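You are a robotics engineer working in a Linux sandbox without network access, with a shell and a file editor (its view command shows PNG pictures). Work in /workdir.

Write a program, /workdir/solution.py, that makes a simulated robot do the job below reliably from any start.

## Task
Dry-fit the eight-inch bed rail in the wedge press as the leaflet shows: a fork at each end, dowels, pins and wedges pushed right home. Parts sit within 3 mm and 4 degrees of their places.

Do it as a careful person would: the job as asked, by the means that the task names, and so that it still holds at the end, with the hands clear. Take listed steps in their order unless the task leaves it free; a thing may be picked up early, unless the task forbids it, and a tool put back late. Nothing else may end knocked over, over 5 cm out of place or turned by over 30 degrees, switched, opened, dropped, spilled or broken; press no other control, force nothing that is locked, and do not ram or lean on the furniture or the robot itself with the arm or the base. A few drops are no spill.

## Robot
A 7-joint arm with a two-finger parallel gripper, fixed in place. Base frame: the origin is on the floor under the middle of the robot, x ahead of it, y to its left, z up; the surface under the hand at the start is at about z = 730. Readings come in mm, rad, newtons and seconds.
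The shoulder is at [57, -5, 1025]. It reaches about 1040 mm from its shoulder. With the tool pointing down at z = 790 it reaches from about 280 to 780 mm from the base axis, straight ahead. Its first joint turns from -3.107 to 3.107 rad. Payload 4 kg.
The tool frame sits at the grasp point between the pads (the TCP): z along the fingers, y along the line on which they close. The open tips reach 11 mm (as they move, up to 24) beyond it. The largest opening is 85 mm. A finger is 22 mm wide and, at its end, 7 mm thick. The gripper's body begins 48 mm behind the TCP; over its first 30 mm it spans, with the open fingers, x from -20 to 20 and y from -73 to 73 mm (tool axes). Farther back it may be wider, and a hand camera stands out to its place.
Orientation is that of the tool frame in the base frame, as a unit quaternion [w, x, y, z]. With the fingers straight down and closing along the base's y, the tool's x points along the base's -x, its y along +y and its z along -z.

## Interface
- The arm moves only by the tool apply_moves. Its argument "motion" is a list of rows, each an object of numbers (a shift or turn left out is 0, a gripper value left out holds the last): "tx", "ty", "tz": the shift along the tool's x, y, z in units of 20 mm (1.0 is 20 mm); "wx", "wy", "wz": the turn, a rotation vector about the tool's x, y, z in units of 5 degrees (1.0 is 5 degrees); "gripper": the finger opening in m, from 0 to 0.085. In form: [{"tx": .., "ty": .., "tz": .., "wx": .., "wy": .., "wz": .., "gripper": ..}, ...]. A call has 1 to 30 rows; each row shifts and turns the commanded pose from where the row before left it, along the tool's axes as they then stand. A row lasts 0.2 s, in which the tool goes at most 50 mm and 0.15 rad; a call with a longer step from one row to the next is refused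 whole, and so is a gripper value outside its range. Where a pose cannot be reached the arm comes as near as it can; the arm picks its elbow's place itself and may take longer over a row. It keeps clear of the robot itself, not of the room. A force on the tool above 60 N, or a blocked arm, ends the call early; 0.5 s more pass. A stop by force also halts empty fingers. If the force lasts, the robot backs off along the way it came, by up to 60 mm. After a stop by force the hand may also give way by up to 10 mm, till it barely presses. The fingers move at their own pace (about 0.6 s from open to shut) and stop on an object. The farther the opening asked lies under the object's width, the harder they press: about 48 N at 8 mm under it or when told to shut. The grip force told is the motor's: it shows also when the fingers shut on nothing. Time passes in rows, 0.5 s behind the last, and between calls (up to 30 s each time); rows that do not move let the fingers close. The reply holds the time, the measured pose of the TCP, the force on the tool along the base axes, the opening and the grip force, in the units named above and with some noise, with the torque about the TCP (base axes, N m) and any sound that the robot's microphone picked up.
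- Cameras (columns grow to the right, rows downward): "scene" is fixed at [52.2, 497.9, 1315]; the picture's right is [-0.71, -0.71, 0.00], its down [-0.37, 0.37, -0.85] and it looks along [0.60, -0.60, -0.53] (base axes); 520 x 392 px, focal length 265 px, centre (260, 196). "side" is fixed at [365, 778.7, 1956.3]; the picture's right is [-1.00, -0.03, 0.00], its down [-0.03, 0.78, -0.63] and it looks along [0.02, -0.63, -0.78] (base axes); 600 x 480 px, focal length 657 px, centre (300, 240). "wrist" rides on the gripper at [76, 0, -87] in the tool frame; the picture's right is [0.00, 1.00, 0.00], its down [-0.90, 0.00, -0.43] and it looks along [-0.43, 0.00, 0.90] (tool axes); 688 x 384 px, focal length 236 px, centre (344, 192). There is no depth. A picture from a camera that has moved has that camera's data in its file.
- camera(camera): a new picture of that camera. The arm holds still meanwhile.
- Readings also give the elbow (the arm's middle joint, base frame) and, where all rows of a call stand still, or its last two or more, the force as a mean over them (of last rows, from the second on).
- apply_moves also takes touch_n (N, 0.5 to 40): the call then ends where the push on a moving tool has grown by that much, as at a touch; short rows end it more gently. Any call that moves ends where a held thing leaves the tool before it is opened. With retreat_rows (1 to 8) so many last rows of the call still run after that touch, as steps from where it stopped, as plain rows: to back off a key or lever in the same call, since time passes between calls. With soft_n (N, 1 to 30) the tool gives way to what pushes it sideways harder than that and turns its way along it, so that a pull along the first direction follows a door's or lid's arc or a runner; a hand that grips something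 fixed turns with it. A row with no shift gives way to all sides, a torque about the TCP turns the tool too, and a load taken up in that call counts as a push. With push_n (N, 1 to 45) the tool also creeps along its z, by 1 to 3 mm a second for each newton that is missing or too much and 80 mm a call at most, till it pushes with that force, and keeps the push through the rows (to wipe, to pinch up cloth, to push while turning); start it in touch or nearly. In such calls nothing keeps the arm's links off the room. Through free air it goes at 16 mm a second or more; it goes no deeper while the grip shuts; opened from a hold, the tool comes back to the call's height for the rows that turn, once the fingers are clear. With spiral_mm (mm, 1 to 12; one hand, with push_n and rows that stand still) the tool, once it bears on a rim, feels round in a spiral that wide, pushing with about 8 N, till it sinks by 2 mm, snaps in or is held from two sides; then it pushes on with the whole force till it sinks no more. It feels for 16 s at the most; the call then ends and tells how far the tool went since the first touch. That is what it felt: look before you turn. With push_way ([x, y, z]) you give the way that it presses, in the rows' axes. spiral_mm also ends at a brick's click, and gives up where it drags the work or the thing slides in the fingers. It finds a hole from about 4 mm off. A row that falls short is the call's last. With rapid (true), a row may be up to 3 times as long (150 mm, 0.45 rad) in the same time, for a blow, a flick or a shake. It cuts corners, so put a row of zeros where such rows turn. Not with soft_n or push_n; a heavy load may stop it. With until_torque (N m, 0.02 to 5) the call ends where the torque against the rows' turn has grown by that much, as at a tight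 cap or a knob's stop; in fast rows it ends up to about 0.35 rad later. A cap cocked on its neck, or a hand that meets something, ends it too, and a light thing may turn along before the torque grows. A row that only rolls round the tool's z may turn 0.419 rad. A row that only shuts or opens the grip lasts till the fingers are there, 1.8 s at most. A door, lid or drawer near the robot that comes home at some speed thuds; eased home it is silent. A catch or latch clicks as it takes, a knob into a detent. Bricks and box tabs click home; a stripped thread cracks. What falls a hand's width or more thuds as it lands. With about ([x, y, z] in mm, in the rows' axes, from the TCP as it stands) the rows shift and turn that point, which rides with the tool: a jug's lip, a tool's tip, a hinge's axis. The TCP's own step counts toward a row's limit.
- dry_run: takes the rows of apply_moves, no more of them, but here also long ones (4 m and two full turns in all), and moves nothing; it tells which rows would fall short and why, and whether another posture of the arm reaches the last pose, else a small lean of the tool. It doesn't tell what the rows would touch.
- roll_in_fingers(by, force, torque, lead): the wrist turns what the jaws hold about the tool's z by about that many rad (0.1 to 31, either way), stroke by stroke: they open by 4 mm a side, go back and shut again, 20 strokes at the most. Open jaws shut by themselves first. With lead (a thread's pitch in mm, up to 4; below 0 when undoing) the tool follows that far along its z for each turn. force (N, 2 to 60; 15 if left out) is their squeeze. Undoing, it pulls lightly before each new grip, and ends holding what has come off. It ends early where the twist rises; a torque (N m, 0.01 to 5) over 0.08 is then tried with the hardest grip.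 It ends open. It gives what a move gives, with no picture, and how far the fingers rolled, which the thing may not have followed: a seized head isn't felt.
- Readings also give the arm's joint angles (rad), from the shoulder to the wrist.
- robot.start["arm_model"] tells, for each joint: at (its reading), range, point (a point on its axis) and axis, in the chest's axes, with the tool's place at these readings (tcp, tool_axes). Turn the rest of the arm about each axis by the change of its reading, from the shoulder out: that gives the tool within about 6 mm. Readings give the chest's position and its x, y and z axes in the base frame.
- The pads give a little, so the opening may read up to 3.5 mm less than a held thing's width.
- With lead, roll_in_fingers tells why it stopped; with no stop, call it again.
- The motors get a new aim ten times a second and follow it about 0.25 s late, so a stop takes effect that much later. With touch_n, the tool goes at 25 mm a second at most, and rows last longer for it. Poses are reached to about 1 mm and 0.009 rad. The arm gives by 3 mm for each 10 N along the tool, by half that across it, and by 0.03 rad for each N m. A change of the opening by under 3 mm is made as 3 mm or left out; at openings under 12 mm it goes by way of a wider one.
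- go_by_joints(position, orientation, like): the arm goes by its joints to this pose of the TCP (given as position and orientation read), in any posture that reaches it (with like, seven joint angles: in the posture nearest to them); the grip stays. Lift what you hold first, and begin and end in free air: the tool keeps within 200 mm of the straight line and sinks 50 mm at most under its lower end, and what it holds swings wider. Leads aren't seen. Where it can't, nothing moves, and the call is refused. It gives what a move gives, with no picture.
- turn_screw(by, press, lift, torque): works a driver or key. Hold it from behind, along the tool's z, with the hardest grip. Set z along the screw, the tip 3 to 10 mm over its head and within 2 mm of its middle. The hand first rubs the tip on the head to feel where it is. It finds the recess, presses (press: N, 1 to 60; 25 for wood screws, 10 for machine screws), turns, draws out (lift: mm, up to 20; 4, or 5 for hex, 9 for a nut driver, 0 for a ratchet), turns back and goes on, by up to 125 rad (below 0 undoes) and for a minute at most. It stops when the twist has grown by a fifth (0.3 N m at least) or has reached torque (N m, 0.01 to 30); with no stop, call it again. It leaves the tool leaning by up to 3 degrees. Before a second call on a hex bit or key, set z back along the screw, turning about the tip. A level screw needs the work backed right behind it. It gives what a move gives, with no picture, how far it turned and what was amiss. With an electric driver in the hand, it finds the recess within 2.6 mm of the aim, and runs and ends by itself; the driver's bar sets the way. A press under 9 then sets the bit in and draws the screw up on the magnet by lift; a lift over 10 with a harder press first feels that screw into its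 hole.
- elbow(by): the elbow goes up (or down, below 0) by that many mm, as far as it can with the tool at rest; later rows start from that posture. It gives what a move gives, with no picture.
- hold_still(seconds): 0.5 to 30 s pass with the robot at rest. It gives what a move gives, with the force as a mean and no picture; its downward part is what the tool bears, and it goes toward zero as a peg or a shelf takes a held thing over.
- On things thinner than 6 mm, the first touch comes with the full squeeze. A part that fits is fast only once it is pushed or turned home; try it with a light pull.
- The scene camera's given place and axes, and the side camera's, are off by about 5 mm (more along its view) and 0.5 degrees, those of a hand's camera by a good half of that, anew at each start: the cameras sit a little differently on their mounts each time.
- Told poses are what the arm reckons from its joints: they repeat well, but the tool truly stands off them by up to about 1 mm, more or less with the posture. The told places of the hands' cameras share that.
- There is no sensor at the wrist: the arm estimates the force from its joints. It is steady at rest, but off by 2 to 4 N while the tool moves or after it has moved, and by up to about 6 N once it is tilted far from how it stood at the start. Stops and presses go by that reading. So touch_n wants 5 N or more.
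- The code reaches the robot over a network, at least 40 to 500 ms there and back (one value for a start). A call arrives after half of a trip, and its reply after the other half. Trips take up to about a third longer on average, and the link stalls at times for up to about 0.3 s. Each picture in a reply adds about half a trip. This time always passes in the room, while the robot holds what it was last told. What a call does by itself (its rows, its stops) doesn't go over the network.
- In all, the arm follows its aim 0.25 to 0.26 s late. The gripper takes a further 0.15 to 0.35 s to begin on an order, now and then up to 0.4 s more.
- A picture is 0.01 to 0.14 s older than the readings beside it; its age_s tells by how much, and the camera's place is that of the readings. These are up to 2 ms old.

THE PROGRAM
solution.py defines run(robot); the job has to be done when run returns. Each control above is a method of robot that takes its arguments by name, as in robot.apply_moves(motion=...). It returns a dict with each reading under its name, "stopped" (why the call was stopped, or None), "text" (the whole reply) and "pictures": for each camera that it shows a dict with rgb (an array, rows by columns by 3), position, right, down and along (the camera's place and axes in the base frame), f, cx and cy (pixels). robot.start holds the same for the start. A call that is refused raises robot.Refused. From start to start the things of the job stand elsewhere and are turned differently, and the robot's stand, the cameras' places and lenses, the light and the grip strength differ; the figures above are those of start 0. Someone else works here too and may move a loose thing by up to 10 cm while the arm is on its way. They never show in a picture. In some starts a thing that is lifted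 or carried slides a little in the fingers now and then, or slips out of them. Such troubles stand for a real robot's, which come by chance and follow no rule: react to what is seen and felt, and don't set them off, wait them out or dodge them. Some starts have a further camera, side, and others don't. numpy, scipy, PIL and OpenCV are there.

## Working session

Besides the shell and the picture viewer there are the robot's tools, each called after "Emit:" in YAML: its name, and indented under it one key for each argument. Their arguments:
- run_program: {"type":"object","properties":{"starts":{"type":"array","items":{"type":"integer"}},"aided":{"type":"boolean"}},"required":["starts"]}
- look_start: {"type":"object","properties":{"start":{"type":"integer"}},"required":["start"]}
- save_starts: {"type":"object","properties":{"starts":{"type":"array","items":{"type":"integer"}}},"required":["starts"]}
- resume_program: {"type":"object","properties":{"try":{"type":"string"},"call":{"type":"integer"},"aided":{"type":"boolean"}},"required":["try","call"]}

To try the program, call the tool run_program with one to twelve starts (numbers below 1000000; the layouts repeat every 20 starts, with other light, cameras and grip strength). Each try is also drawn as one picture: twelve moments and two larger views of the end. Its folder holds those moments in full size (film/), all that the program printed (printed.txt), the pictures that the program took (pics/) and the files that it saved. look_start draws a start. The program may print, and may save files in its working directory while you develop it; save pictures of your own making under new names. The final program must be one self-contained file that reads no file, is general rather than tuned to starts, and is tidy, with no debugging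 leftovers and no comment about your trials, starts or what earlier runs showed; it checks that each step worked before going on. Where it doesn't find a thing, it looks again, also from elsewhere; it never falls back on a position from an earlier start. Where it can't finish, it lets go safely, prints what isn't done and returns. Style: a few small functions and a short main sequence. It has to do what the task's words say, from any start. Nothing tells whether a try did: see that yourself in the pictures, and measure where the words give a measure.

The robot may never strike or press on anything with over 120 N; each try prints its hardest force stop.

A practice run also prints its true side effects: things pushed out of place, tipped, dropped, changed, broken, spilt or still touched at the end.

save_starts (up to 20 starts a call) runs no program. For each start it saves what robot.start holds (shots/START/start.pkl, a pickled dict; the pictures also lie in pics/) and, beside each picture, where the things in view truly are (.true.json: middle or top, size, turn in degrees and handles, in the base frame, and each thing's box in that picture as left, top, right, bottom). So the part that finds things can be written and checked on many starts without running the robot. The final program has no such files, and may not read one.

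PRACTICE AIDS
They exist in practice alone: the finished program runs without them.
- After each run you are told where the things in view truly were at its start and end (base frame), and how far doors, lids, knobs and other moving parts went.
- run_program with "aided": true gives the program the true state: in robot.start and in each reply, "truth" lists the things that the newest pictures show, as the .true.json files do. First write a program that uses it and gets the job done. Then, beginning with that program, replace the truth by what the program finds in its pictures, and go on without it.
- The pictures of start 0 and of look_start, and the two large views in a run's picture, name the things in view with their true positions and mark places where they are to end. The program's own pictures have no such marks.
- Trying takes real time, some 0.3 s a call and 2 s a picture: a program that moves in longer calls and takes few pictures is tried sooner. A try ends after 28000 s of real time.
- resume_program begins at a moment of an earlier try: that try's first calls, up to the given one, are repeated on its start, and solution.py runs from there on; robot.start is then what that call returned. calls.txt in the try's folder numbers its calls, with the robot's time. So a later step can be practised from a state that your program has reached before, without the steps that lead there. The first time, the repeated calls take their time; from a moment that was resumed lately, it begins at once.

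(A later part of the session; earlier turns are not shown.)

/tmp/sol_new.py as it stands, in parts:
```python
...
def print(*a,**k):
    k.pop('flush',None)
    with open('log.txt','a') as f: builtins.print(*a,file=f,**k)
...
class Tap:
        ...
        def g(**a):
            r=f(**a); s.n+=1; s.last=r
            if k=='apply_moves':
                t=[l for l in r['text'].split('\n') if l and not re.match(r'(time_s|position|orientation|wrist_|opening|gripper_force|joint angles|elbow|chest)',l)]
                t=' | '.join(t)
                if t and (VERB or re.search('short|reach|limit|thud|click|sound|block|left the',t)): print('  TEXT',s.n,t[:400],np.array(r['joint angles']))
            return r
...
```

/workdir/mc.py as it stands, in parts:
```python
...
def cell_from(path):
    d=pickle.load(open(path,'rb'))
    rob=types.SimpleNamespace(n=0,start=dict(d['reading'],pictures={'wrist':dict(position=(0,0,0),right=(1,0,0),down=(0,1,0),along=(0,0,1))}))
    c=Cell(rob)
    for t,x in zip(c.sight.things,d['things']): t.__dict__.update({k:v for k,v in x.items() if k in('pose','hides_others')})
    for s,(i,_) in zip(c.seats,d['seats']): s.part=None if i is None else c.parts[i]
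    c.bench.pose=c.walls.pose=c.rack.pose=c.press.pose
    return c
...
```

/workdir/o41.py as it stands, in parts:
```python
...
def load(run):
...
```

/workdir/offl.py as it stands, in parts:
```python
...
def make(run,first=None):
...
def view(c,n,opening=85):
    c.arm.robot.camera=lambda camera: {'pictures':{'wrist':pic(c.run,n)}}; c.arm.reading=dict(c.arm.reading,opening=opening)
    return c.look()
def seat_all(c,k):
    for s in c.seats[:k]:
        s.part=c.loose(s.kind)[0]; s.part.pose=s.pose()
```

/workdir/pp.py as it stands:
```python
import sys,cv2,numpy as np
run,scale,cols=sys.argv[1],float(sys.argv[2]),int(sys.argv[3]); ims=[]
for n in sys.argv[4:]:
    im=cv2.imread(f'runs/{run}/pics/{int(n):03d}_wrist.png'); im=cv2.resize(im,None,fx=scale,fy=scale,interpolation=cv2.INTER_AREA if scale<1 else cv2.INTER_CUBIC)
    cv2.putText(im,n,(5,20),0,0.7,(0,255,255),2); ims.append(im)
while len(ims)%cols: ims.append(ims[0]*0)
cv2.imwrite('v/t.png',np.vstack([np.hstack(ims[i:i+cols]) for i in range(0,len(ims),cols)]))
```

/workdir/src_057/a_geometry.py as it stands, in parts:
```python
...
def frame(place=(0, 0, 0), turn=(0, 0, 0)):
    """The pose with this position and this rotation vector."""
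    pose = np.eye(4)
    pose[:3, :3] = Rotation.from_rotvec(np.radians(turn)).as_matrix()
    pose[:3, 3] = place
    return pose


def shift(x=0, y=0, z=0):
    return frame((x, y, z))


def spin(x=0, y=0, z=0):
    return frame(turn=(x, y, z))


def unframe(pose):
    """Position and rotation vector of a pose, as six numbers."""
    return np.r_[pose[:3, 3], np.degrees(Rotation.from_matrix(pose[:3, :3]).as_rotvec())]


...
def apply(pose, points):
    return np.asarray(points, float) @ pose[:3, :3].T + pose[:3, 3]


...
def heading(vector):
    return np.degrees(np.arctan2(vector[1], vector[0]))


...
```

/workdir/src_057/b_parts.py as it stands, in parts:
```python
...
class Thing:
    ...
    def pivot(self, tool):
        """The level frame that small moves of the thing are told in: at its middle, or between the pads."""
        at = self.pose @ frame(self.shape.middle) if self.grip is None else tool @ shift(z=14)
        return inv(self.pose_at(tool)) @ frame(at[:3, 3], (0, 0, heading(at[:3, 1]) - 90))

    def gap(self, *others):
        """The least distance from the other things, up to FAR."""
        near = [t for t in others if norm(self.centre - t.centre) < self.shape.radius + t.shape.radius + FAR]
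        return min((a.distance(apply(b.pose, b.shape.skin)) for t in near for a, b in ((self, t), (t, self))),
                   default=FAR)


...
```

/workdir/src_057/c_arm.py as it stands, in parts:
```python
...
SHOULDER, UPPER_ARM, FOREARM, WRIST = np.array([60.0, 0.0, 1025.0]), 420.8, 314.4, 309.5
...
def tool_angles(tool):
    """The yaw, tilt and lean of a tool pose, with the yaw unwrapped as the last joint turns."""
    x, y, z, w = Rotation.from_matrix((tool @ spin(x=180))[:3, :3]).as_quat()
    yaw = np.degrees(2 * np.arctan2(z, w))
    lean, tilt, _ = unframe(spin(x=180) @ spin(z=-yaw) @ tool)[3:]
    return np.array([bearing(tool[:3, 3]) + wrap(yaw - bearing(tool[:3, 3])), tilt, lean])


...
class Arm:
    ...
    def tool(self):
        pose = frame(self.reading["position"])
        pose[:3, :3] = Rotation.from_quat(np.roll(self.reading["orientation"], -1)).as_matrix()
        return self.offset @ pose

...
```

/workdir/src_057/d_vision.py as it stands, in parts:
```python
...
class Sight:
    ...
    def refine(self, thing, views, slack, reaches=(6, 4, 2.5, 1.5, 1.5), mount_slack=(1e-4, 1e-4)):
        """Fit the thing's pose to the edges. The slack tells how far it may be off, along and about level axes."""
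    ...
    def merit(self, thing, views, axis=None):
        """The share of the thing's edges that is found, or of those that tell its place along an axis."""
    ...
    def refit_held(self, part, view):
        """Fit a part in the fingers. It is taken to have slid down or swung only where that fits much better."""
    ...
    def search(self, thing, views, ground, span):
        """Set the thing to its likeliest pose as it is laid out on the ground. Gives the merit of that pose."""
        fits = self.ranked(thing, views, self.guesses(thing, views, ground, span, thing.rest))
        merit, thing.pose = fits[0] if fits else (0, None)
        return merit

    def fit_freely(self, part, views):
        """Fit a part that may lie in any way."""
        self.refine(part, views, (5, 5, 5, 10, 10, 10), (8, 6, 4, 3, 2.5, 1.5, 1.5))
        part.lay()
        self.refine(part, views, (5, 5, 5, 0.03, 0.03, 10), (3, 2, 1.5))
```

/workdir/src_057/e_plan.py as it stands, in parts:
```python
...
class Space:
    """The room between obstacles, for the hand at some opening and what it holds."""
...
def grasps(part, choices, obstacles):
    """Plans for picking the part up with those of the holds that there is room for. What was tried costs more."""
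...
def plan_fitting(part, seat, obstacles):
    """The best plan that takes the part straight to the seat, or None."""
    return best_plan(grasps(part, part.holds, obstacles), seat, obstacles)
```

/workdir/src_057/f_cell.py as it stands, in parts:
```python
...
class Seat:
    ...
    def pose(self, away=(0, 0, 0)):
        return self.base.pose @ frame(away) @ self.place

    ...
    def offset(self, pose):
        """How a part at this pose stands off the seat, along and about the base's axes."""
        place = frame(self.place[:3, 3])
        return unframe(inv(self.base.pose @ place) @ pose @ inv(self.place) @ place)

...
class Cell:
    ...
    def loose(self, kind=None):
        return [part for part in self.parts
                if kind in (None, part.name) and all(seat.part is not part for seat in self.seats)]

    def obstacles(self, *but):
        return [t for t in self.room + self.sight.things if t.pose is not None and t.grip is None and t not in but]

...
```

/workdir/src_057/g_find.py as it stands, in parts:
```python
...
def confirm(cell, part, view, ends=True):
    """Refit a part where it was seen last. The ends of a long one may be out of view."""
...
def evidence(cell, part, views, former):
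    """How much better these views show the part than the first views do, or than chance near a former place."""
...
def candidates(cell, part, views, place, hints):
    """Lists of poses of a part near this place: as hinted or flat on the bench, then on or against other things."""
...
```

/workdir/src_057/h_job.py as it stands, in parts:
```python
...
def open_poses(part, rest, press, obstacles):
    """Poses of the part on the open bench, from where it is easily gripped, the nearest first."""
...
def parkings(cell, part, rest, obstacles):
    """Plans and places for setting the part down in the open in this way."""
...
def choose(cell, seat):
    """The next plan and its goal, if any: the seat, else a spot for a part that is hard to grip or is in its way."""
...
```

View /workdir/v/t.png

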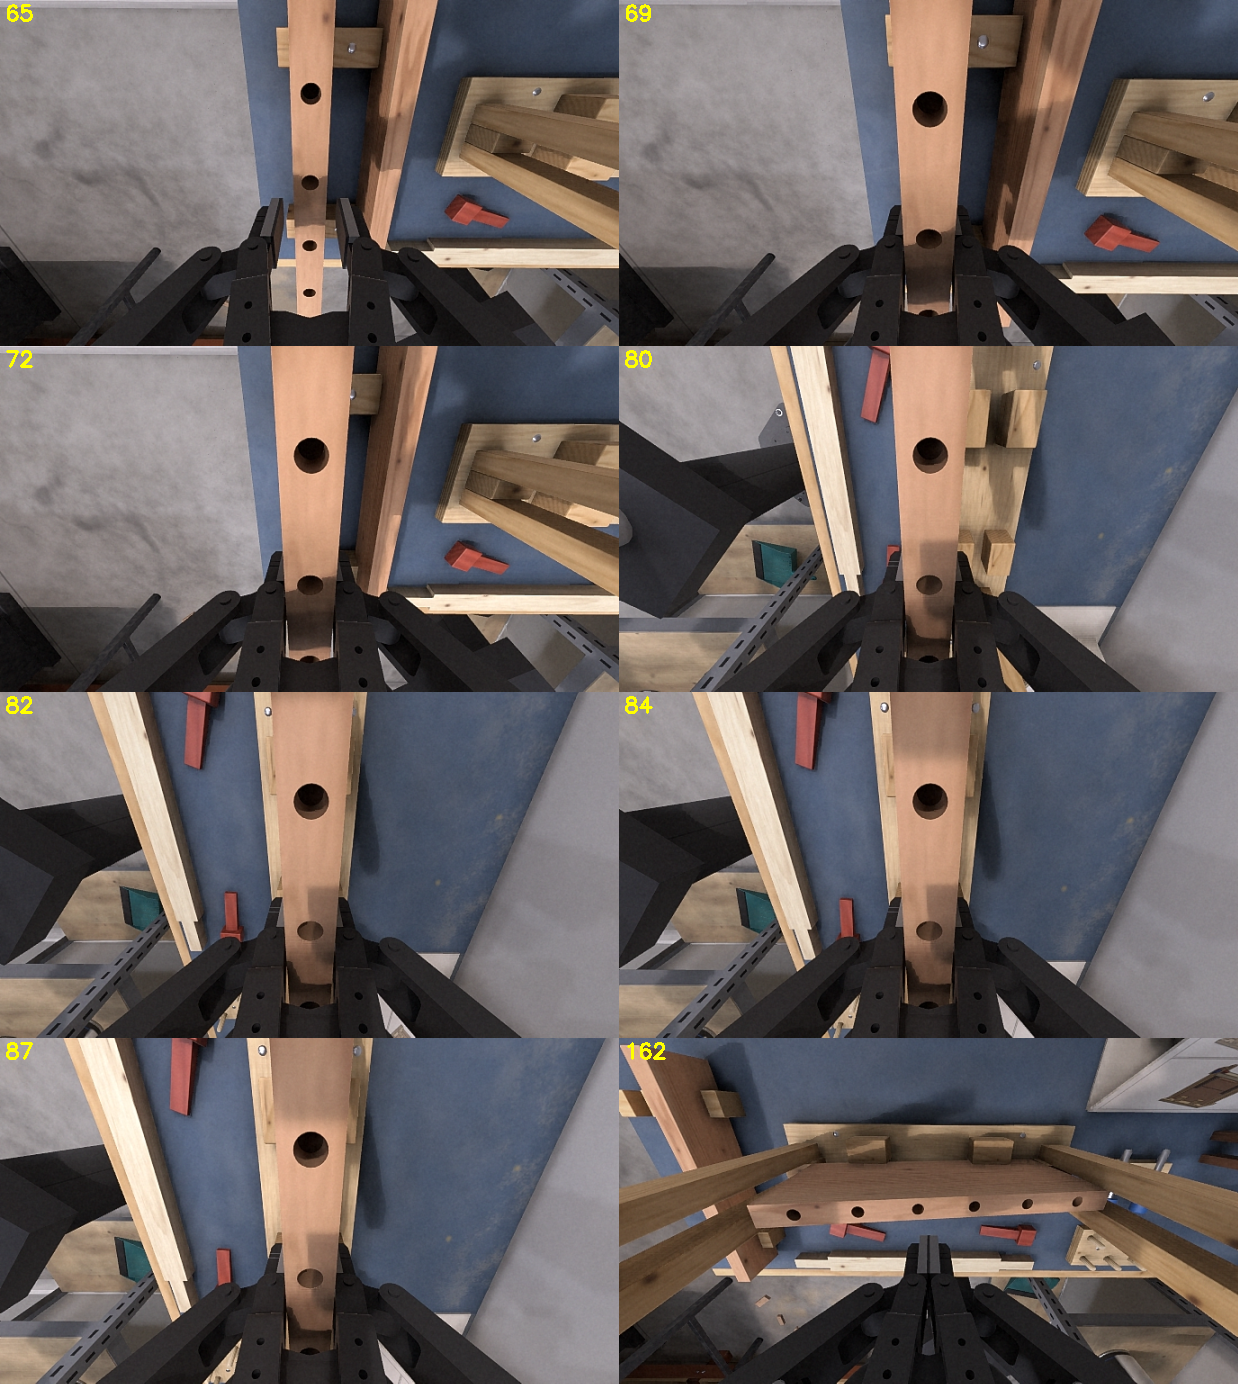

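```bash
cd /workdir && cat runs/057_start619/printed.txt; ls runs/057_start619/pics | grep wrist.png | tr '\n' ' '; cat src/d_vision.py
```

```text
Trying again: the arm was stopped on its way: stopped in row 8: the held thing left the tool; the commanded pose is now the measured one.
000_wrist.png 003_wrist.png 008_wrist.png 013_wrist.png 021_wrist.png 023_wrist.png 027_wrist.png 030_wrist.png 033_wrist.png 036_wrist.png 040_wrist.png 043_wrist.png 048_wrist.png 052_wrist.png 055_wrist.png 060_wrist.png 065_wrist.png 069_wrist.png 072_wrist.png 080_wrist.png 082_wrist.png 084_wrist.png 087_wrist.png 094_wrist.png 100_wrist.png 105_wrist.png 108_wrist.png 111_wrist.png 119_wrist.png 121_wrist.png 149_wrist.png 151_wrist.png 154_wrist.png 158_wrist.png 164_wrist.png 167_wrist.png 202_wrist.png 204_wrist.png 207_wrist.png 210_wrist.png 216_wrist.png 218_wrist.png 249_wrist.png 251_wrist.png 254_wrist.png 257_wrist.png 263_wrist.png 265_wrist.png 300_wrist.png 302_wrist.png 305_wrist.png 308_wrist.png 316_wrist.png 319_wrist.png 323_wrist.png 328_wrist.png 333_wrist.png 339_wrist.png 348_wrist.png 351_wrist.png 354_wrist.png 357_wrist.png 363_wrist.png 365_wrist.png 
# ---------------------------------------------------------------- seeing

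def camera_pose(picture):
    pose = frame(picture["position"])
    pose[:3, :3] = Rotation.from_matrix(np.c_[picture["right"], picture["down"], picture["along"]]).as_matrix()
    return pose


class View:
    """A picture of the hand camera, with the pose of the tool that it was taken from."""

    def __init__(self, picture, tool, opening):
        self.tool, self.focal = tool, picture["f"]
        self.centre = np.array([picture["cx"], picture["cy"]]) - 0.5
        self.light = cv2.GaussianBlur((picture["rgb"] / np.float32(255)) ** 2.2, (0, 0), 0.6)
        self.tones = np.log(self.light + 0.002) @ TONES
        self.size = np.array(self.light.shape[1::-1])
        self.hand = Thing("hand", gripper_shape(round(opening)), pose=tool)

    def pixels(self, points):
        """Where points that are given in the camera's frame lie in the picture."""
        return points[..., :2] / np.maximum(points[..., 2:], 1) * self.focal + self.centre

    def shows(self, points):
        pixels = self.pixels(points)
        return (points[:, 2] > 20) & np.all((pixels > 3) & (pixels < self.size - 4), 1)

    def index(self, pixels):
        return pixels.round().astype(int) @ (1, self.size[0])

    def blank(self, image, shape, pose):
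        """Clear the pixels of a shape that has this pose in the camera's frame."""
        for corners in (apply(pose, solid.corners) for solid in shape.solids):
            if corners[:, 2].min() > 2:
                cv2.fillConvexPoly(image, cv2.convexHull(self.pixels(corners).astype(np.int32)), 0)

    def sample(self, image, pixels, kind=cv2.INTER_LINEAR):
        return cv2.remap(image, pixels.astype(np.float32), None, kind, borderMode=cv2.BORDER_REPLICATE)

    def edges_near(self, pixels, normals, reach):
        """Offset and sharpness of the likeliest edge on the normal through each pixel."""
        steps = np.arange(-reach - 1, reach + 1.01, 0.5)
        lines = pixels[:, None] + steps[:, None] * normals[:, None]
        light = sum(self.sample(self.light, lines + k * normals[:, None, ::-1] * (1, -1), cv2.INTER_CUBIC)
                    for k in (-1, 0, 1)) / 3
        slope, contrast = [norm(v[:, 2:] - v[:, :-2], axis=2) for v in (light, 255 * np.abs(light) ** (1 / 2.2))]
        peaks = (slope[:, 1:-1] >= slope[:, :-2]) & (slope[:, 1:-1] > slope[:, 2:])
        merit = peaks * np.minimum(contrast[:, 1:-1], 30) * np.exp(-(steps[2:-2] / reach) ** 2)
        rows, best = np.arange(len(pixels)), merit.argmax(1)
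        a, b, c = (slope[rows, best + k] for k in range(3))
        offsets = steps[best + 2] + np.clip(0.25 * (a - c) / (a - 2 * b + c - 1e-9), -0.5, 0.5)
        return offsets, np.clip((contrast[rows, best + 1] - 4) / 14, 0, 1) * (merit.max(1) > 0)


class Sight:
    """Finds the things in views. It knows them all, as they hide each other."""

    def __init__(self, things, mount):
        self.things, self.told_mount, self.mount = things, mount, mount
        self.cast, self.clarity = np.zeros(3, np.float32), 1.0

    def in_camera(self, thing, view):
        return inv(view.tool @ self.mount) @ thing.pose_at(view.tool)

    def unhidden(self, points, view):
        """Which of these points in the camera's frame can be seen."""
        clear = view.shows(points)
        for thing in [view.hand] + [t for t in self.things if t.pose is not None]:
            back = inv(self.in_camera(thing, view))
            if clear.any():
                clear[clear] = ~thing.shape.hides(apply(back, points[clear]), back[:3, 3])
        return clear

    def visible_edges(self, thing, view):
        pose = self.in_camera(thing, view)
        facing = thing.shape.facing(inv(pose)[:3, 3])
        return facing[self.unhidden(apply(pose, thing.shape.points[facing]), view)]

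    def measure(self, thing, seen, reach, pivot):
        """For edge points: how they move with the thing and the mount, their offset, sharpness and length."""
        shape, rows = thing.shape, [np.zeros((0, 15))]
        for view, chosen in seen:
            if len(chosen):
                pose = self.in_camera(thing, view)
                points = apply(pose, shape.points[chosen])
                pixels = view.pixels(points)
                along = (view.pixels(points + 0.1 * shape.tangents[chosen] @ pose[:3, :3].T) - pixels) * 10
                normals = unit(along)[:, ::-1] * (-1, 1)
                pull = np.c_[normals, -np.sum(normals * points[:, :2], 1) / points[:, 2]] * view.focal / points[:, 2:]
                own, arms = pull @ (pose @ pivot)[:3, :3], apply(inv(pivot), shape.points[chosen])
                rows.append(np.c_[own, np.radians(np.cross(arms, own)), -pull, np.radians(np.cross(pull, points)),
                                  *view.edges_near(pixels, normals, reach),
                                  norm(along, axis=1) * shape.lengths[chosen]])
        return np.vstack(rows)[:, :12], *np.vstack(rows)[:, 12:].T

    def refine(self, thing, views, slack, reaches=(6, 4, 2.5, 1.5, 1.5), mount_slack=(1e-4, 1e-4)):
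        """Fit the thing's pose to the edges. The slack tells how far it may be off, along and about level axes."""
        start, mount, step = thing.pose if thing.grip is None else thing.grip, self.mount, np.zeros(12)
        pivot, stiffness = thing.pivot(views[0].tool), np.diag(np.r_[slack, np.repeat(mount_slack, 3)] ** -2.0)
        for turn, reach in enumerate(reaches):
            if turn % 3 == 0:
                seen = [(view, self.visible_edges(thing, view)) for view in views]
            moves, offsets, sharpness, lengths = self.measure(thing, seen, reach, pivot)
            change = np.zeros(12)
            for scale in (2, 1, 0.5, 0.3):
                misses = (offsets - moves @ change) / (reach * scale)
                weighted = moves.T * sharpness * lengths / (1 + misses ** 2) ** 2 / (1.2 + lengths.sum() / 400)
                change = np.linalg.solve(weighted @ moves + stiffness, weighted @ offsets - stiffness @ step)
            step += change
            thing.put(start @ pivot @ frame(step[:3], step[3:6]) @ inv(pivot))
            self.mount = mount @ frame(step[6:9], step[9:])

    def merit(self, thing, views, axis=None):
        """The share of the thing's edges that is found, or of those that tell its place along an axis."""
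        seen = [(view, self.visible_edges(thing, view)) for view in views]
        moves, offsets, sharpness, lengths = self.measure(thing, seen, 1.5, thing.pivot(views[0].tool))
        if axis is not None:
            lengths = lengths * np.abs(moves[:, axis]) / np.abs(moves[:, axis]).max(initial=1e-6)
        found = np.minimum(2 * sharpness, 1) * (np.abs(offsets) < 0.8)
        return found @ lengths / (lengths.sum() + (20 if axis is None else 4)) / self.clarity

    def refit_held(self, part, view):
        """Fit a part in the fingers. It is taken to have slid down or swung only where that fits much better."""
        before, pivot, play = part.grip, part.pivot(view.tool), part.hold.play
        self.refine(part, [view], (0.2 * play, 0.3, 0.2, 0.01, 0.05, 0.1), (2.5, 1.5, 1.5))
        fits = [(self.merit(part, [view], 2) + 0.17, part.grip)]
        slides = itertools.product((0, 7, -7) if part.long else [0], range(0, 47 if part.long else 22, 5), (0, 6, -6))
        for along, drop, swing in slides if fits[0][0] * self.clarity < 0.97 else ():
            part.grip = before @ pivot @ spin(y=swing * play) @ shift(along, 0, -drop) @ inv(pivot)
            slack = 0.3 + abs(along) / 3 if part.long else 8 * play, 0.4, 3, 0.01, 0.05 + 3 * play, 0.1
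            self.refine(part, [view], slack, (8, 6, 4, 2.5, 1.5, 1.5))
            move = np.abs(unframe(inv(before @ pivot) @ part.grip @ pivot))
            doubt = (2 * abs(along) + min(move[2], 8) + min(move[4], 5) / max(play, 0.25)) / 100
            fits.append((self.merit(part, [view], 2) - doubt, part.grip))
        part.grip = max(fits, key=lambda fit: fit[0])[1]

    def balance(self, views):
        """Learn the colour cast and the brightness from the mat, the bluest wide area at the bench's height."""
        points, tones = np.mgrid[0:700:15, -700:400:15, BENCH_Z:BENCH_Z + 1].reshape(3, -1).T, []
        for view in views:
            seen = apply(inv(view.tool @ self.mount), points)
            columns, rows = view.pixels(seen[self.unhidden(seen, view)]).astype(int).T
            tones.append(view.tones[rows, columns])
        tones = np.vstack(tones)
        warmth = tones[:, 0] + tones[:, 1]
        self.cast = np.median(tones[warmth < np.percentile(warmth, 8) + 0.25], 0) - np.float32(MAT_TONE)

    def likeness(self, view, colour):
        """How well each pixel matches the colour, which bleaches where it is too bright for the camera."""
        logs = np.minimum((np.linspace(*colour, 16) + self.cast) @ inv(TONES), 0)
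        level = view.tones @ inv(TONES).sum(1)
        expected = np.dstack([np.interp(level, logs.sum(1), tone) for tone in (logs @ TONES).T])
        spread = 0.1 + 0.06 * abs(colour[0][0]), 0.1 + 0.04 * abs(colour[0][1]), 0.35
        return np.float32(1 / (1 + (np.sum(((view.tones - expected) / spread) ** 2, 2) / 5) ** 3))

    def open_pixels(self, view, sought):
        """The pixels that show neither the hand nor a known thing that may hide the one sought."""
        mask = np.ones(view.light.shape[:2], np.float32)
        for thing in [view.hand] + [t for t in self.things if t.pose is not None and t is not sought]:
            if thing.hides_others:
                view.blank(mask, thing.shape, self.in_camera(thing, view))
        return mask

    def colour_slices(self, thing, views, planes, cells):
        """On each plane: how well the views agree that the thing's colour is there."""
        totals = np.zeros((len(planes), cells[1], cells[0], 2), np.float32)
        for view in views:
            mask = self.open_pixels(view, thing)
            layers = np.dstack([mask * (1 - self.likeness(view, thing.colour)), mask])
            for total, plane in zip(totals, planes):
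                rays = (inv(view.tool @ self.mount) @ plane)[:3, [0, 1, 3]]
                warp = np.vstack([rays[:2] * view.focal + np.outer(view.centre, rays[2]), rays[2]])
                ahead = rays[2, 0] * np.arange(cells[0]) + rays[2, 1] * np.arange(cells[1])[:, None] + rays[2, 2] > 20
                total += ahead[..., None] * cv2.warpPerspective(
                    layers, warp, cells, flags=cv2.INTER_LINEAR | cv2.WARP_INVERSE_MAP)
        return np.clip((totals[..., 1] - 1.5 * totals[..., 0] + 0.1) / (totals[..., 1] + 0.3), 0, 1)

    def guesses(self, thing, views, ground, span, rest, earlier=()):
        """Poses on the ground, at most span from its origin, where the colour has the thing's outline.

        Colour that earlier views show as well counts for less."""
        body = thing.shape.painted
        corners = apply(rest, body.corners)
        radius, low, high = norm(corners[:, :2], axis=1).max(), corners[:, 2].min(), corners[:, 2].max()
        cell, heights = np.clip(radius / 14, 1.5, 4), low + (high - low) * np.array([0.05, 0.5, 0.93])
        half, n = np.ceil(np.divide(span, cell)).astype(int), int(radius / cell) + 5
        planes = [ground @ shift(*-half * cell, z) @ np.diag([cell, cell, 1, 1]) for z in heights]
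        slices = self.colour_slices(thing, views, planes, tuple(2 * half + 1))
        if earlier:
            slices *= 1 - 0.6 * self.colour_slices(thing, earlier, planes, tuple(2 * half + 1))
        grid = np.mgrid[-n:n + 1, -n:n + 1][::-1].reshape(2, -1).T * cell
        gaps = [body.distance(apply(inv(rest), np.c_[grid, np.full(len(grid), z)])).reshape(2 * n + 1, -1)
                for z in heights]
        masks = [(gap < 0, (gap > cell) & (gap < 4 * cell)) for gap in gaps]
        kernels = [np.float32(inside / inside.sum() - ring / ring.sum()) for inside, ring in masks]
        found = []
        for yaw in np.linspace(0, 360, int(3.2 * radius / cell), endpoint=False):
            turn = cv2.getRotationMatrix2D((n, n), -yaw, 1)
            score = np.mean([cv2.filter2D(layer, -1, cv2.warpAffine(kernel, turn, kernel.shape))
                             for layer, kernel in zip(slices, kernels)], 0)
            peaks = np.argwhere((score >= cv2.dilate(score, np.ones((9, 9)))) & (score > max(0.12, 0.6 * score.max())))
            found += [(score[row, column], ground @ frame((*((column, row) - half) * cell, 0), (0, 0, yaw)) @ rest)
                      for row, column in peaks[np.argsort(-score[tuple(peaks.T)])[:4]]]
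        return found

    def clues(self, thing, view):
        """Maps of what no known thing explains: edges in each of eight directions, and the thing's colour."""
        known, colour = np.zeros(view.light.shape[:2], np.uint8), self.likeness(view, thing.colour)
        for other in (t for t in self.things if t.pose is not None and t is not thing):
            pose = self.in_camera(other, view)
            for pixel in view.pixels(apply(pose, other.shape.points[self.visible_edges(other, view)])):
                cv2.circle(known, pixel.round().astype(int), 1, 1, 2)
            if other.name == thing.name:
                view.blank(colour, other.shape.painted, pose)
        dx, dy = [cv2.Sobel(255 * view.light ** (1 / 2.2), -1, *order, scale=1 / 8) for order in ((1, 0), (0, 1))]
        slopes = np.array([norm(dx * np.sin(angle) - dy * np.cos(angle), axis=2) for angle in np.arange(8) * np.pi / 8])
        edges = np.float32(np.clip((slopes - 2 * np.roll(slopes, 4, 0) - 2) / 8, 0, 1) * (1 - known))
        return np.array([cv2.blur(cv2.dilate(layer, np.ones((3, 3))), (3, 3)) for layer in edges] + [colour])

    def stencil(self, thing, view):
        """Where 32 edge points and the flesh of the thing lie in the maps of clues, counted from its core."""
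        shape, pose = thing.shape, self.in_camera(thing, view)
        facing = shape.facing(inv(pose)[:3, 3])
        a, b = [view.pixels(apply(pose, shape.points[facing] + k * shape.tangents[facing])) for k in (0, 0.1)]
        lengths = np.cumsum(norm(b - a, axis=1) * shape.lengths[facing])
        chosen = np.searchsorted(lengths, (np.arange(32) + 0.5) / 32 * lengths[-1])
        layers = np.r_[np.round(heading((b - a)[chosen].T) / 22.5) % 8, np.full(len(shape.flesh), 8)]
        pixels = np.vstack([a[chosen], view.pixels(apply(pose, shape.flesh))]) - view.pixels(apply(pose, shape.core))
        return layers.astype(int) * view.size.prod() + view.index(pixels)

    def tumbled(self, part, views, places):
        """Poses in any turn, with the part's core at one of the places, where its colour and edges show."""
        maps, found = [self.clues(part, view) for view in views], []
        seen = [apply(inv(view.tool @ self.mount), places) for view in views]
        at = np.array([view.index(view.pixels(points)) * view.shows(points) for view, points in zip(views, seen)])
        tint = np.array([layers[8].flat[index] * (index > 0) for layers, index in zip(maps, at)])
        keep = np.flatnonzero(tint.sum(0) > 1.2)
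        weights = np.array([self.unhidden(points[keep], view) for view, points in zip(views, seen)])
        weights = weights / (weights.sum(0) + 0.5)
        tinted = np.sum(tint[:, keep] * weights, 0) > 0.55
        keep, weights = keep[tinted], weights[:, tinted]
        tiles = np.round(places[keep] / 60) @ (1, 100, 10000)
        turns = np.random.default_rng(0).normal(size=(int(part.shape.radius ** 2 / (4 if part.axis.any() else 2)), 4))
        for tile, turn in itertools.product(set(tiles), Rotation.from_quat(turns).as_rotvec(degrees=True)):
            some, rest = keep[tiles == tile], spin(*turn) @ frame(-part.shape.core)
            part.pose, score = frame(places[some].mean(0)) @ rest, np.zeros(len(some))
            for view, layers, index, weight in zip(views, maps, at, weights[:, tiles == tile]):
                if weight.any() and self.in_camera(part, view)[2, 3] > 2 * part.shape.radius:
                    hits = layers.take(index[some, None] + self.stencil(part, view), mode="clip")
                    score += weight * hits[:, :32].mean(1) * hits[:, 32:].mean(1)
            found.append((score.max(), frame(places[some[score.argmax()]]) @ rest))
        return found

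    def ranked(self, thing, views, guesses, slack=(10, 10, 2, 0.03, 0.03, 10), tries=6):
        """Fit the thing from the best of these guesses that differ. Gives merits and poses, the best first."""
        fits, tried = [], []
        for score, thing.pose in sorted(guesses, key=lambda guess: -guess[0]):
            if not any(map(thing.lies_as, tried)):
                tried.append(thing.pose)
                self.refine(thing, views, slack, (8, 6, 5, 4, 3, 2.5, 1.5, 1.5))
                fits.append((score ** 0.25 * self.merit(thing, views), thing.pose))
            if len(fits) == tries:
                break
        return sorted(fits, key=lambda fit: -fit[0])

    def search(self, thing, views, ground, span):
        """Set the thing to its likeliest pose as it is laid out on the ground. Gives the merit of that pose."""
        fits = self.ranked(thing, views, self.guesses(thing, views, ground, span, thing.rest))
        merit, thing.pose = fits[0] if fits else (0, None)
        return merit

    def fit_freely(self, part, views):
        """Fit a part that may lie in any way."""
        self.refine(part, views, (5, 5, 5, 10, 10, 10), (8, 6, 4, 3, 2.5, 1.5, 1.5))
        part.lay()
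        self.refine(part, views, (5, 5, 5, 0.03, 0.03, 10), (3, 2, 1.5))
```

```bash
cd /workdir && ls runs/057_start619/.link | sed 's/[0-9]*$//' | sort | uniq -c; ls -lt --time-style=full-iso runs/057_start619/.link | head -6;  ls runs/057_start619/.link | sort -V | awk '{k=$0; sub(/[0-9]+.*$/,"",k); last[k]=$0} END{for(k in last) print last[k]}'; python pp.py 057_start619 0.6 3 308 316 319 323 328 333 339 348 351 357 363 365
```

```text
    355 answer
    355 call
      1 pid
      1 up
total 2844
-rw-r--r-- 1 agent agent   80 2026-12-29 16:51:14.040108020 +0000 call355
-rw-r--r-- 1 agent agent  131 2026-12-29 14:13:19.149238537 +0000 call354
-rw-r--r-- 1 agent agent  212 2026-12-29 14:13:16.549228466 +0000 call353
-rw-r--r-- 1 agent agent  136 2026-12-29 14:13:14.503378902 +0000 call352
-rw-r--r-- 1 agent agent  136 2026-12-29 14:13:12.263683830 +0000 call351
up
call355
answer354
pid
```

View /workdir/v/t.png

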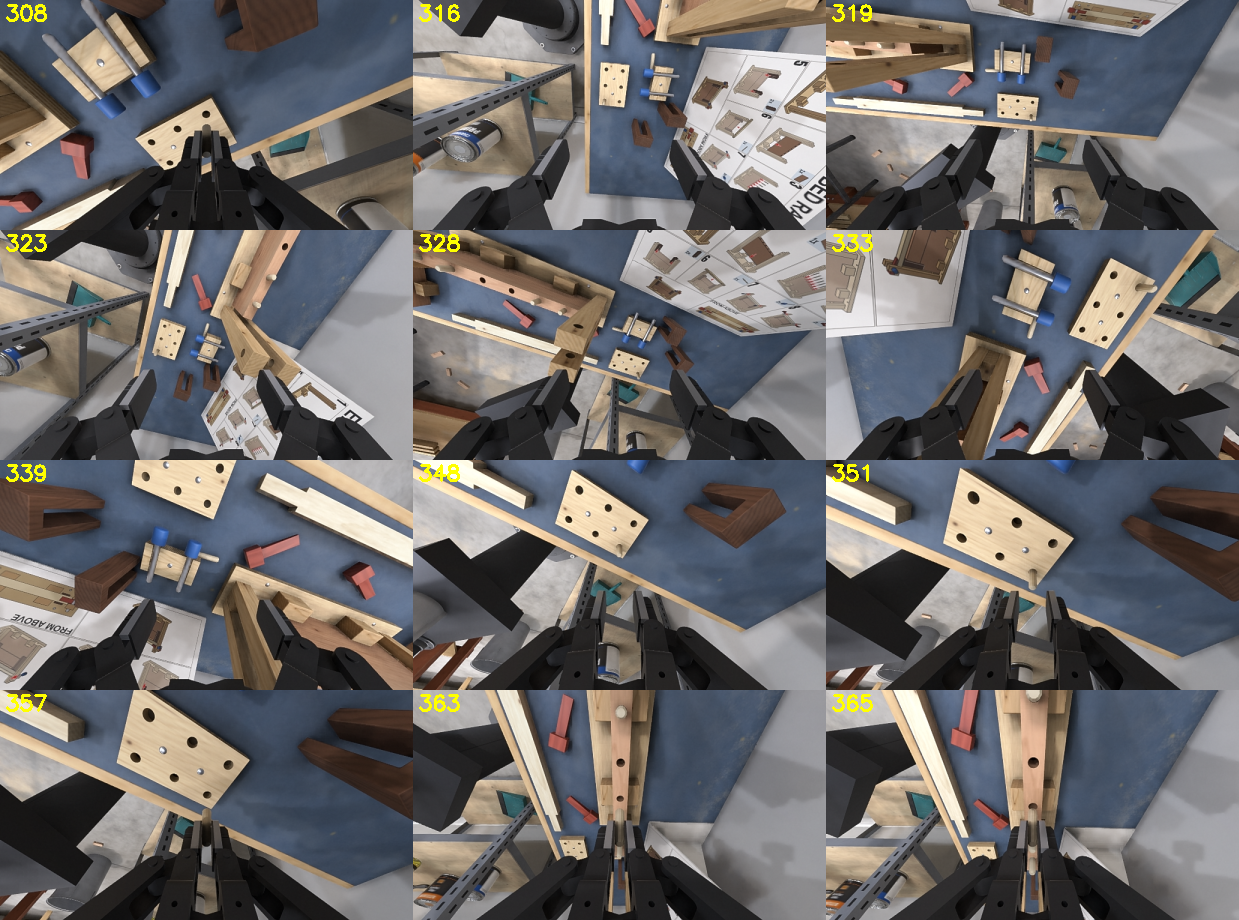

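```bash
cd /workdir && cat > o63.py <<'E'
from offl import *
import time
run='057_start619'
c=make(run)
seat_all(c,4)
D=c.loose('dowel'); print(len(D))
V=[view(c,n) for n in (316,319,323,328,333,339)]
part=D[0]
for d in D[1:]: d.pose=c.press.pose@shift(0,0,-500)
part.origin=part.pose; part.pose=None
place=apply(c.cradle.pose,(0,0,0))
for fits in candidates(c,part,V,place,[]):
    out=[]
    for _,part.pose in fits[:6]:
        c.sight.fit_freely(part,V); out.append((evidence(c,part,V,[]),part.pose))
        print(round(out[-1][0],2),apply(inv(c.cradle.pose),part.centre),(inv(c.cradle.pose)@part.pose)[:3,2])
    if out and max(o[0] for o in out)>0.35: break
part.pose=max(out,key=lambda o:o[0])[1]
pickle.dump([t.pose for t in c.sight.things],open('st619.pkl','wb'))
print(unframe(inv(c.press.pose)@c.cradle.pose))
E
timeout 500 python o63.py 2>&1 | tail -32; python pp.py 057_start619 1 2 333 339
```

```text
  PRESS 0.9198286223590845 [ 460.15 -340.67  730.     -0.02    0.05   44.97] 11
  PRESS 0.9197130267226078 [ 460.13 -340.69  730.     -0.03    0.06   44.97] 11
  found dowel block 0.92 [-324.68  146.78    0.75    0.      0.     -0.01]
  found pin cradle 0.92 [-304.58   17.1     0.46   -0.     -0.      0.02]
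  found wide board 0.96 [360.73  21.88   8.41  -0.    -0.    89.96]
  found narrow board 1.0 [289.03  21.87   7.45  -0.    -0.    89.99]
  found batten 0.97 [ -4.3  179.07  -0.12  -0.     0.     0.57]
  found fork 0.97 [-444.36   51.49    0.14    0.      0.    173.13]
  found fork 0.91 [-376.18  -20.02   -0.68   -0.      0.     -0.55]
  found wedge 0.95 [ 26.01 115.47   0.06   0.     0.   156.73]
  found wedge 0.95 [-167.93   86.97    0.06    0.      0.   -137.46]
  found pin 0.78 [-278.27   46.62   26.1    -0.      0.     90.33]
  found pin 0.69 [-331.78   46.7    26.14    0.     -0.     89.87]
3
0.69 [53.11 29.96  4.22] [0.99 0.1  0.  ]
0.69 [53.11 29.96  4.21] [-0.99 -0.1  -0.  ]
0.69 [53.1  29.96  4.23] [-0.99 -0.1  -0.  ]
0.59 [38.34 28.    3.95] [0.99 0.15 0.  ]
0 [-40.48  -2.01   4.82] [ 0. -1. -0.]
0 [38.96 11.29  1.45] [-0.02 -1.    0.  ]
[-304.58   17.1     0.46   -0.     -0.      0.02]
```

View /workdir/v/t.png

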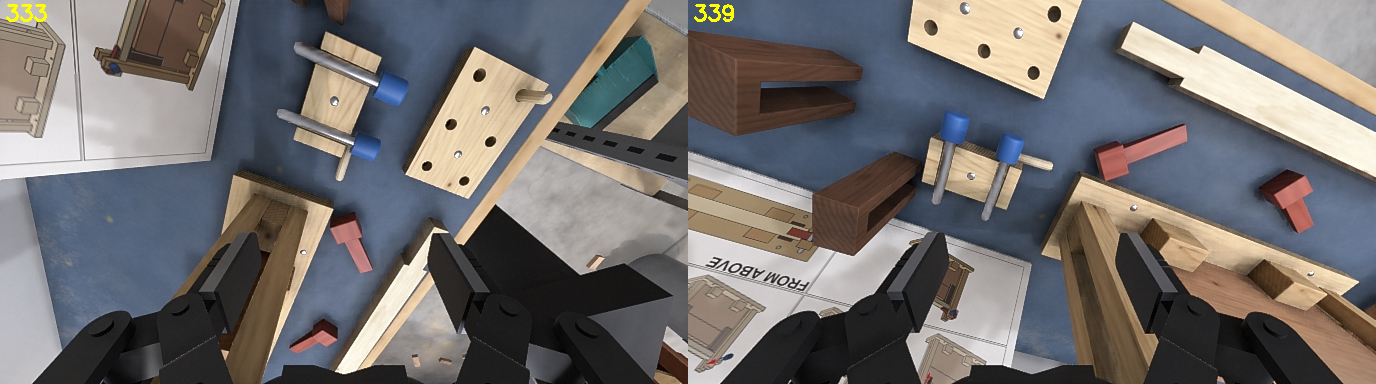

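```bash
cd /workdir && cat > o64.py <<'E'
from mc import *
def state619():
    paths={int(re.search(r'start(\d+)',p)[1])%20:p for p in sorted(glob.glob(f'runs/0[34][1357]*/state_6.pkl'))}
    c=cell_from(paths[19]); P=pickle.load(open('st619.pkl','rb'))
    move=c.press.pose@inv(P[0])
    for t,p in zip(c.sight.things,P):
        if t.name in('fork','wedge','pin','batten','narrow board','pin cradle','dowel block'): t.pose=move@p
    fallen=[p for t,p in zip(c.sight.things,P) if t.name=='dowel' and abs(p[2,2])<0.3][0]
    part=c.loose('dowel')[0]; part.pose=move@fallen
    return c,c.seats[6],part
if __name__=='__main__':
    c,seat,part=state619(); obs=c.obstacles(part)
    t=time.time(); print('fit',plan_fitting(part,seat,obs),time.time()-t,flush=True)
    for rest in part.lies:
        t=time.time()
        choices = [hold for hold in part.spare if (rest @ hold.tool)[2, 2] < -0.42]
        picks=list(grasps(part,choices,obs)); print(len(part.spare),len(choices),len(picks),time.time()-t,flush=True)
        for p in picks[:8]: print('   ',p.cost,tool_angles(p.pose@p.hold.tool),p.hold.width,p.hold.opening,Space([part], p.hold.opening).gap(p.pose @ p.hold.tool))
        t=time.time(); n=0
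        for plan,pk in parkings(c,part,rest,obs):
            n+=1; print('  parking',n,round(time.time()-t,1),pk.place[:3,3],flush=True)
            if n>=3: break
E
timeout 400 python o64.py 2>&1 | tail -40
```

```text
fit None 3.012657642364502
864 216 0 1.7218348979949951
864 324 14 4.219712495803833
    30.65521364983246 [-128.96  -14.95   -0.06] 10 22 5.187077151817498
    28.991822293547678 [-128.95    0.05   -0.06] 10 22 5.27499999999994
    29.001272697939903 [-128.95    0.05   -0.06] 10 22 4.1636112629861275
    31.23962937986652 [51.04 14.95  0.06] 10 22 6.0350647635689185
    30.624560021866195 [-128.96  -14.95   -0.06] 10 22 4.382246346084244
    29.003166263142276 [-128.95    0.05   -0.06] 10 22 4.424999999999905
    32.359310049600445 [51.04 29.95  0.06] 10 22 4.536569239862255
    36.595798449932786 [-128.96  -14.95   -0.06] 10 15 2.879023321695607
  parking 1 4.5 [ -92.01 -130.      4.6 ]
  parking 2 4.6 [ -85.57 -145.55    4.63]
  parking 3 4.6 [ -54.45 -145.55    4.7 ]
```

```bash
cd /workdir && cat > o65.py <<'E'
from o64 import *
c,seat,part=state619(); obs=c.obstacles(part)
t=time.time(); poses=list(open_poses(part,part.lies[1],c.press,obs)); print(len(poses),time.time()-t,flush=True)
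def good(i):
    parked=copy.copy(part); parked.pose=poses[i]; t=time.time()
    a=plan_fitting(parked,seat,obs); t1=time.time(); b=any(parkings(c,parked,part.lies[0],obs)); t2=time.time()
    P=inv(c.press.pose)@poses[i]
    return i,tuple(apply(inv(c.press.pose),parked.centre)[:2].round().astype(int).tolist()),round(heading(P[:3,2])),bool(a),b,round(t1-t,1),round(t2-t1,1),round(norm((parked.centre-SHOULDER)[:2]))
with Pool(2) as p: R=p.map(good,range(0,len(poses),3),1)
G=collections.defaultdict(list)
for r in R: G[r[1],r[-1]].append(f'{r[2]}:{"F" if r[3] else "-"}{"U" if r[4] else "-"}({r[5]},{r[6]})')
for k,v in G.items(): print(k,*v)
E
timeout 570 python o65.py 2>&1 | tail -90
```

```text
50 1.1208648681640625
((-70, -130), 655) 0:--(1.9,1.0) -180:--(1.9,1.1)
((-120, -170), 698) 135:--(1.2,0.7)
((-70, -170), 695) 45:--(1.5,2.1) -135:--(1.4,2.0)
((-20, -130), 654) 45:--(1.8,0.8) -135:--(1.8,0.8)
((-20, -170), 694) 45:--(1.4,0.8) -135:--(1.4,0.7)
((30, -130), 658) 45:--(1.7,0.9) -135:--(1.7,0.8)
((30, -170), 698) 45:--(1.3,0.6) -135:--(1.3,0.6)
((80, -130), 665) 45:--(1.7,1.0) -135:--(1.7,1.0)
((130, -130), 676) 135:--(1.5,1.9)
((180, -130), 691) 0:--(1.3,2.2)
```

```bash
cd /workdir && cat > o66.py <<'E'
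from offl import *
run='057_start602'
c=make(run); part=c.parts[0]; seat=c.seats[0]
pl,goal=choose(c,seat); part.pose=pl.pose; hold=pl.hold
print(unframe(hold.tool))
confirm(c,part,view(c,60,34)); confirm(c,part,view(c,65,34),False)
v=view(c,69,19)
off = unframe(inv(v.tool) @ part.pose @ hold.tool); print(off)
part.grip = frame(off[:3] * (1, 0, 1), off[3:] * (0, 1, 0)) @ inv(hold.tool)
part.hold, part.origin, c.held = hold, part.pose, part
c.sight.refine(part, [v], (hold.play ** 0.5, 0.4, 1, 0.01, 0.7 * hold.play, 0.1), (4, 2.5, 1.5, 1.5))
print('grip',unframe(part.grip@hold.tool), c.sight.merit(part,[v]))
for n in (72,80,82,84,87):
    v=view(c,n,19); b=part.grip; c.sight.refit_held(part,v); g=part.grip
    print(n,'grip',unframe(inv(hold.tool)@inv(g))[[0,1,2]],unframe(inv(b@part.pivot(v.tool))@g@part.pivot(v.tool)),round(c.sight.merit(part,[v],2),2),'seat',seat.offset(v.tool@g),'reg',unframe(c.arm.offset))
    c.sight.refine(part,[v],(5,0.4,5,0.01,3,0.1),(4,2.5,1.5,1.5)); print('      free',seat.offset(v.tool@part.grip),round(c.sight.merit(part,[v],2),2)); part.grip=g
part.pose=seat.pose()@shift(z=18)@spin(y=-7); part.grip=None; c.held=None
V=[view(c,n,0) for n in (162,165)]
c.sight.refine(part,V,(5,1,5,0.3,5,0.3),(10,8,6,4,2.5,1.5,1.5)); print(seat.offset(part.pose),c.sight.merit(part,V))
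E
timeout 570 python o66.py 2>&1 | tail -30
```

```text
  PRESS 0.9272175690178973 [ 461.87 -340.28  730.     -0.03   -0.07   45.08] 11
  PRESS 0.9266069907847806 [ 461.9  -340.27  730.     -0.03   -0.08   45.08] 11
  found dowel block 0.96 [-325.41  147.12   -0.45    0.      0.     -0.05]
  found pin cradle 0.92 [-305.14   16.92   -0.33   -0.      0.      0.02]
  found wide board 1.0 [360.96  21.86   8.53  -0.    -0.    89.98]
  found narrow board 1.02 [289.23  21.91   7.29  -0.     0.    90.02]
  found batten 0.98 [ 25.02 183.42  -0.29   0.     0.    -0.24]
  found fork 1.0 [-435.77   66.18   -0.28    0.      0.   -160.19]
  found fork 0.96 [-430.82  -26.66   -0.6     0.     -0.      1.59]
  found wedge 0.97 [142.3  113.07  -0.76   0.    -0.   -20.02]
  found wedge 0.93 [-158.39  124.44   -0.66    0.      0.    175.38]
  found pin 0.81 [-279.04   46.73   24.85   -0.     -0.     90.52]
  found pin 0.72 [-333.11   46.59   24.14   -0.      0.     89.51]
[  0.   -0.  102.8 180.    0.    0. ]
   sees 0 wide board 1.03 [-0.09 -0.26 -0.3  -0.    0.    0.01]
   sees 0 wide board 1.03 [-0.02  0.2   0.   -0.   -0.   -0.01]
[ 0.05  0.35  0.    0.02 -0.12  0.08]
grip [-0.08  0.16  0.05 -0.   -0.35  0.05] 1.0338742519131792
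72 grip [ 0.14 -0.26 -0.01] [ 0.06  0.09  0.04 -0.    0.01 -0.02] 1.06 seat [360.61  22.48  35.14   0.14   0.21 -90.  ] reg [ 0.14  0.38  0.02  0.   -0.    0.  ]
      free [360.61  22.31  35.05   0.07   0.14 -90.  ] 1.06
80 grip [ 0.08 -0.25 -0.  ] [-0.06 -0.    0.01 -0.    0.    0.01] 0.97 seat [-0.28 65.54 61.68 -0.1  -0.2  -0.16] reg [ 0.38  0.16  0.27  0.   -0.01  0.  ]
      free [ 0.12 65.53 61.57 -0.1  -0.37 -0.16] 0.97
82 grip [ 0.06 -0.26 -0.03] [-0.01  0.   -0.02 -0.    0.    0.01] 0.99 seat [ 0.49 -0.01 61.18 -0.1  -0.2  -0.11] reg [ 0.07 -0.27  0.27 -0.   -0.    0.  ]
      free [ 0.87 -0.02 61.02 -0.1  -0.38 -0.1 ] 1.0
84 grip [ 0.07 -0.25 -0.05] [ 0.01 -0.01 -0.03 -0.    0.   -0.01] 1.04 seat [ 0.23  0.58 43.93 -0.06 -0.2  -0.14] reg [ 0.09 -0.14  0.35 -0.   -0.    0.01]
      free [ 0.34  0.58 43.86 -0.06 -0.26 -0.15] 1.04
87 grip [ 0.46 -0.22  0.24] [ 0.38 -0.04  0.29  0.    0.04  0.06] 0.96 seat [-0.59 -0.56 34.26 -0.1  -0.82 -0.03] reg [-0.15  0.09  0.46  0.   -0.    0.01]
      free [ 0.87 -0.59 33.88 -0.1  -1.49 -0.01] 1.01
[ 2.5  -0.28 18.92  0.01 -7.23 -0.02] 1.0142424470963092
```

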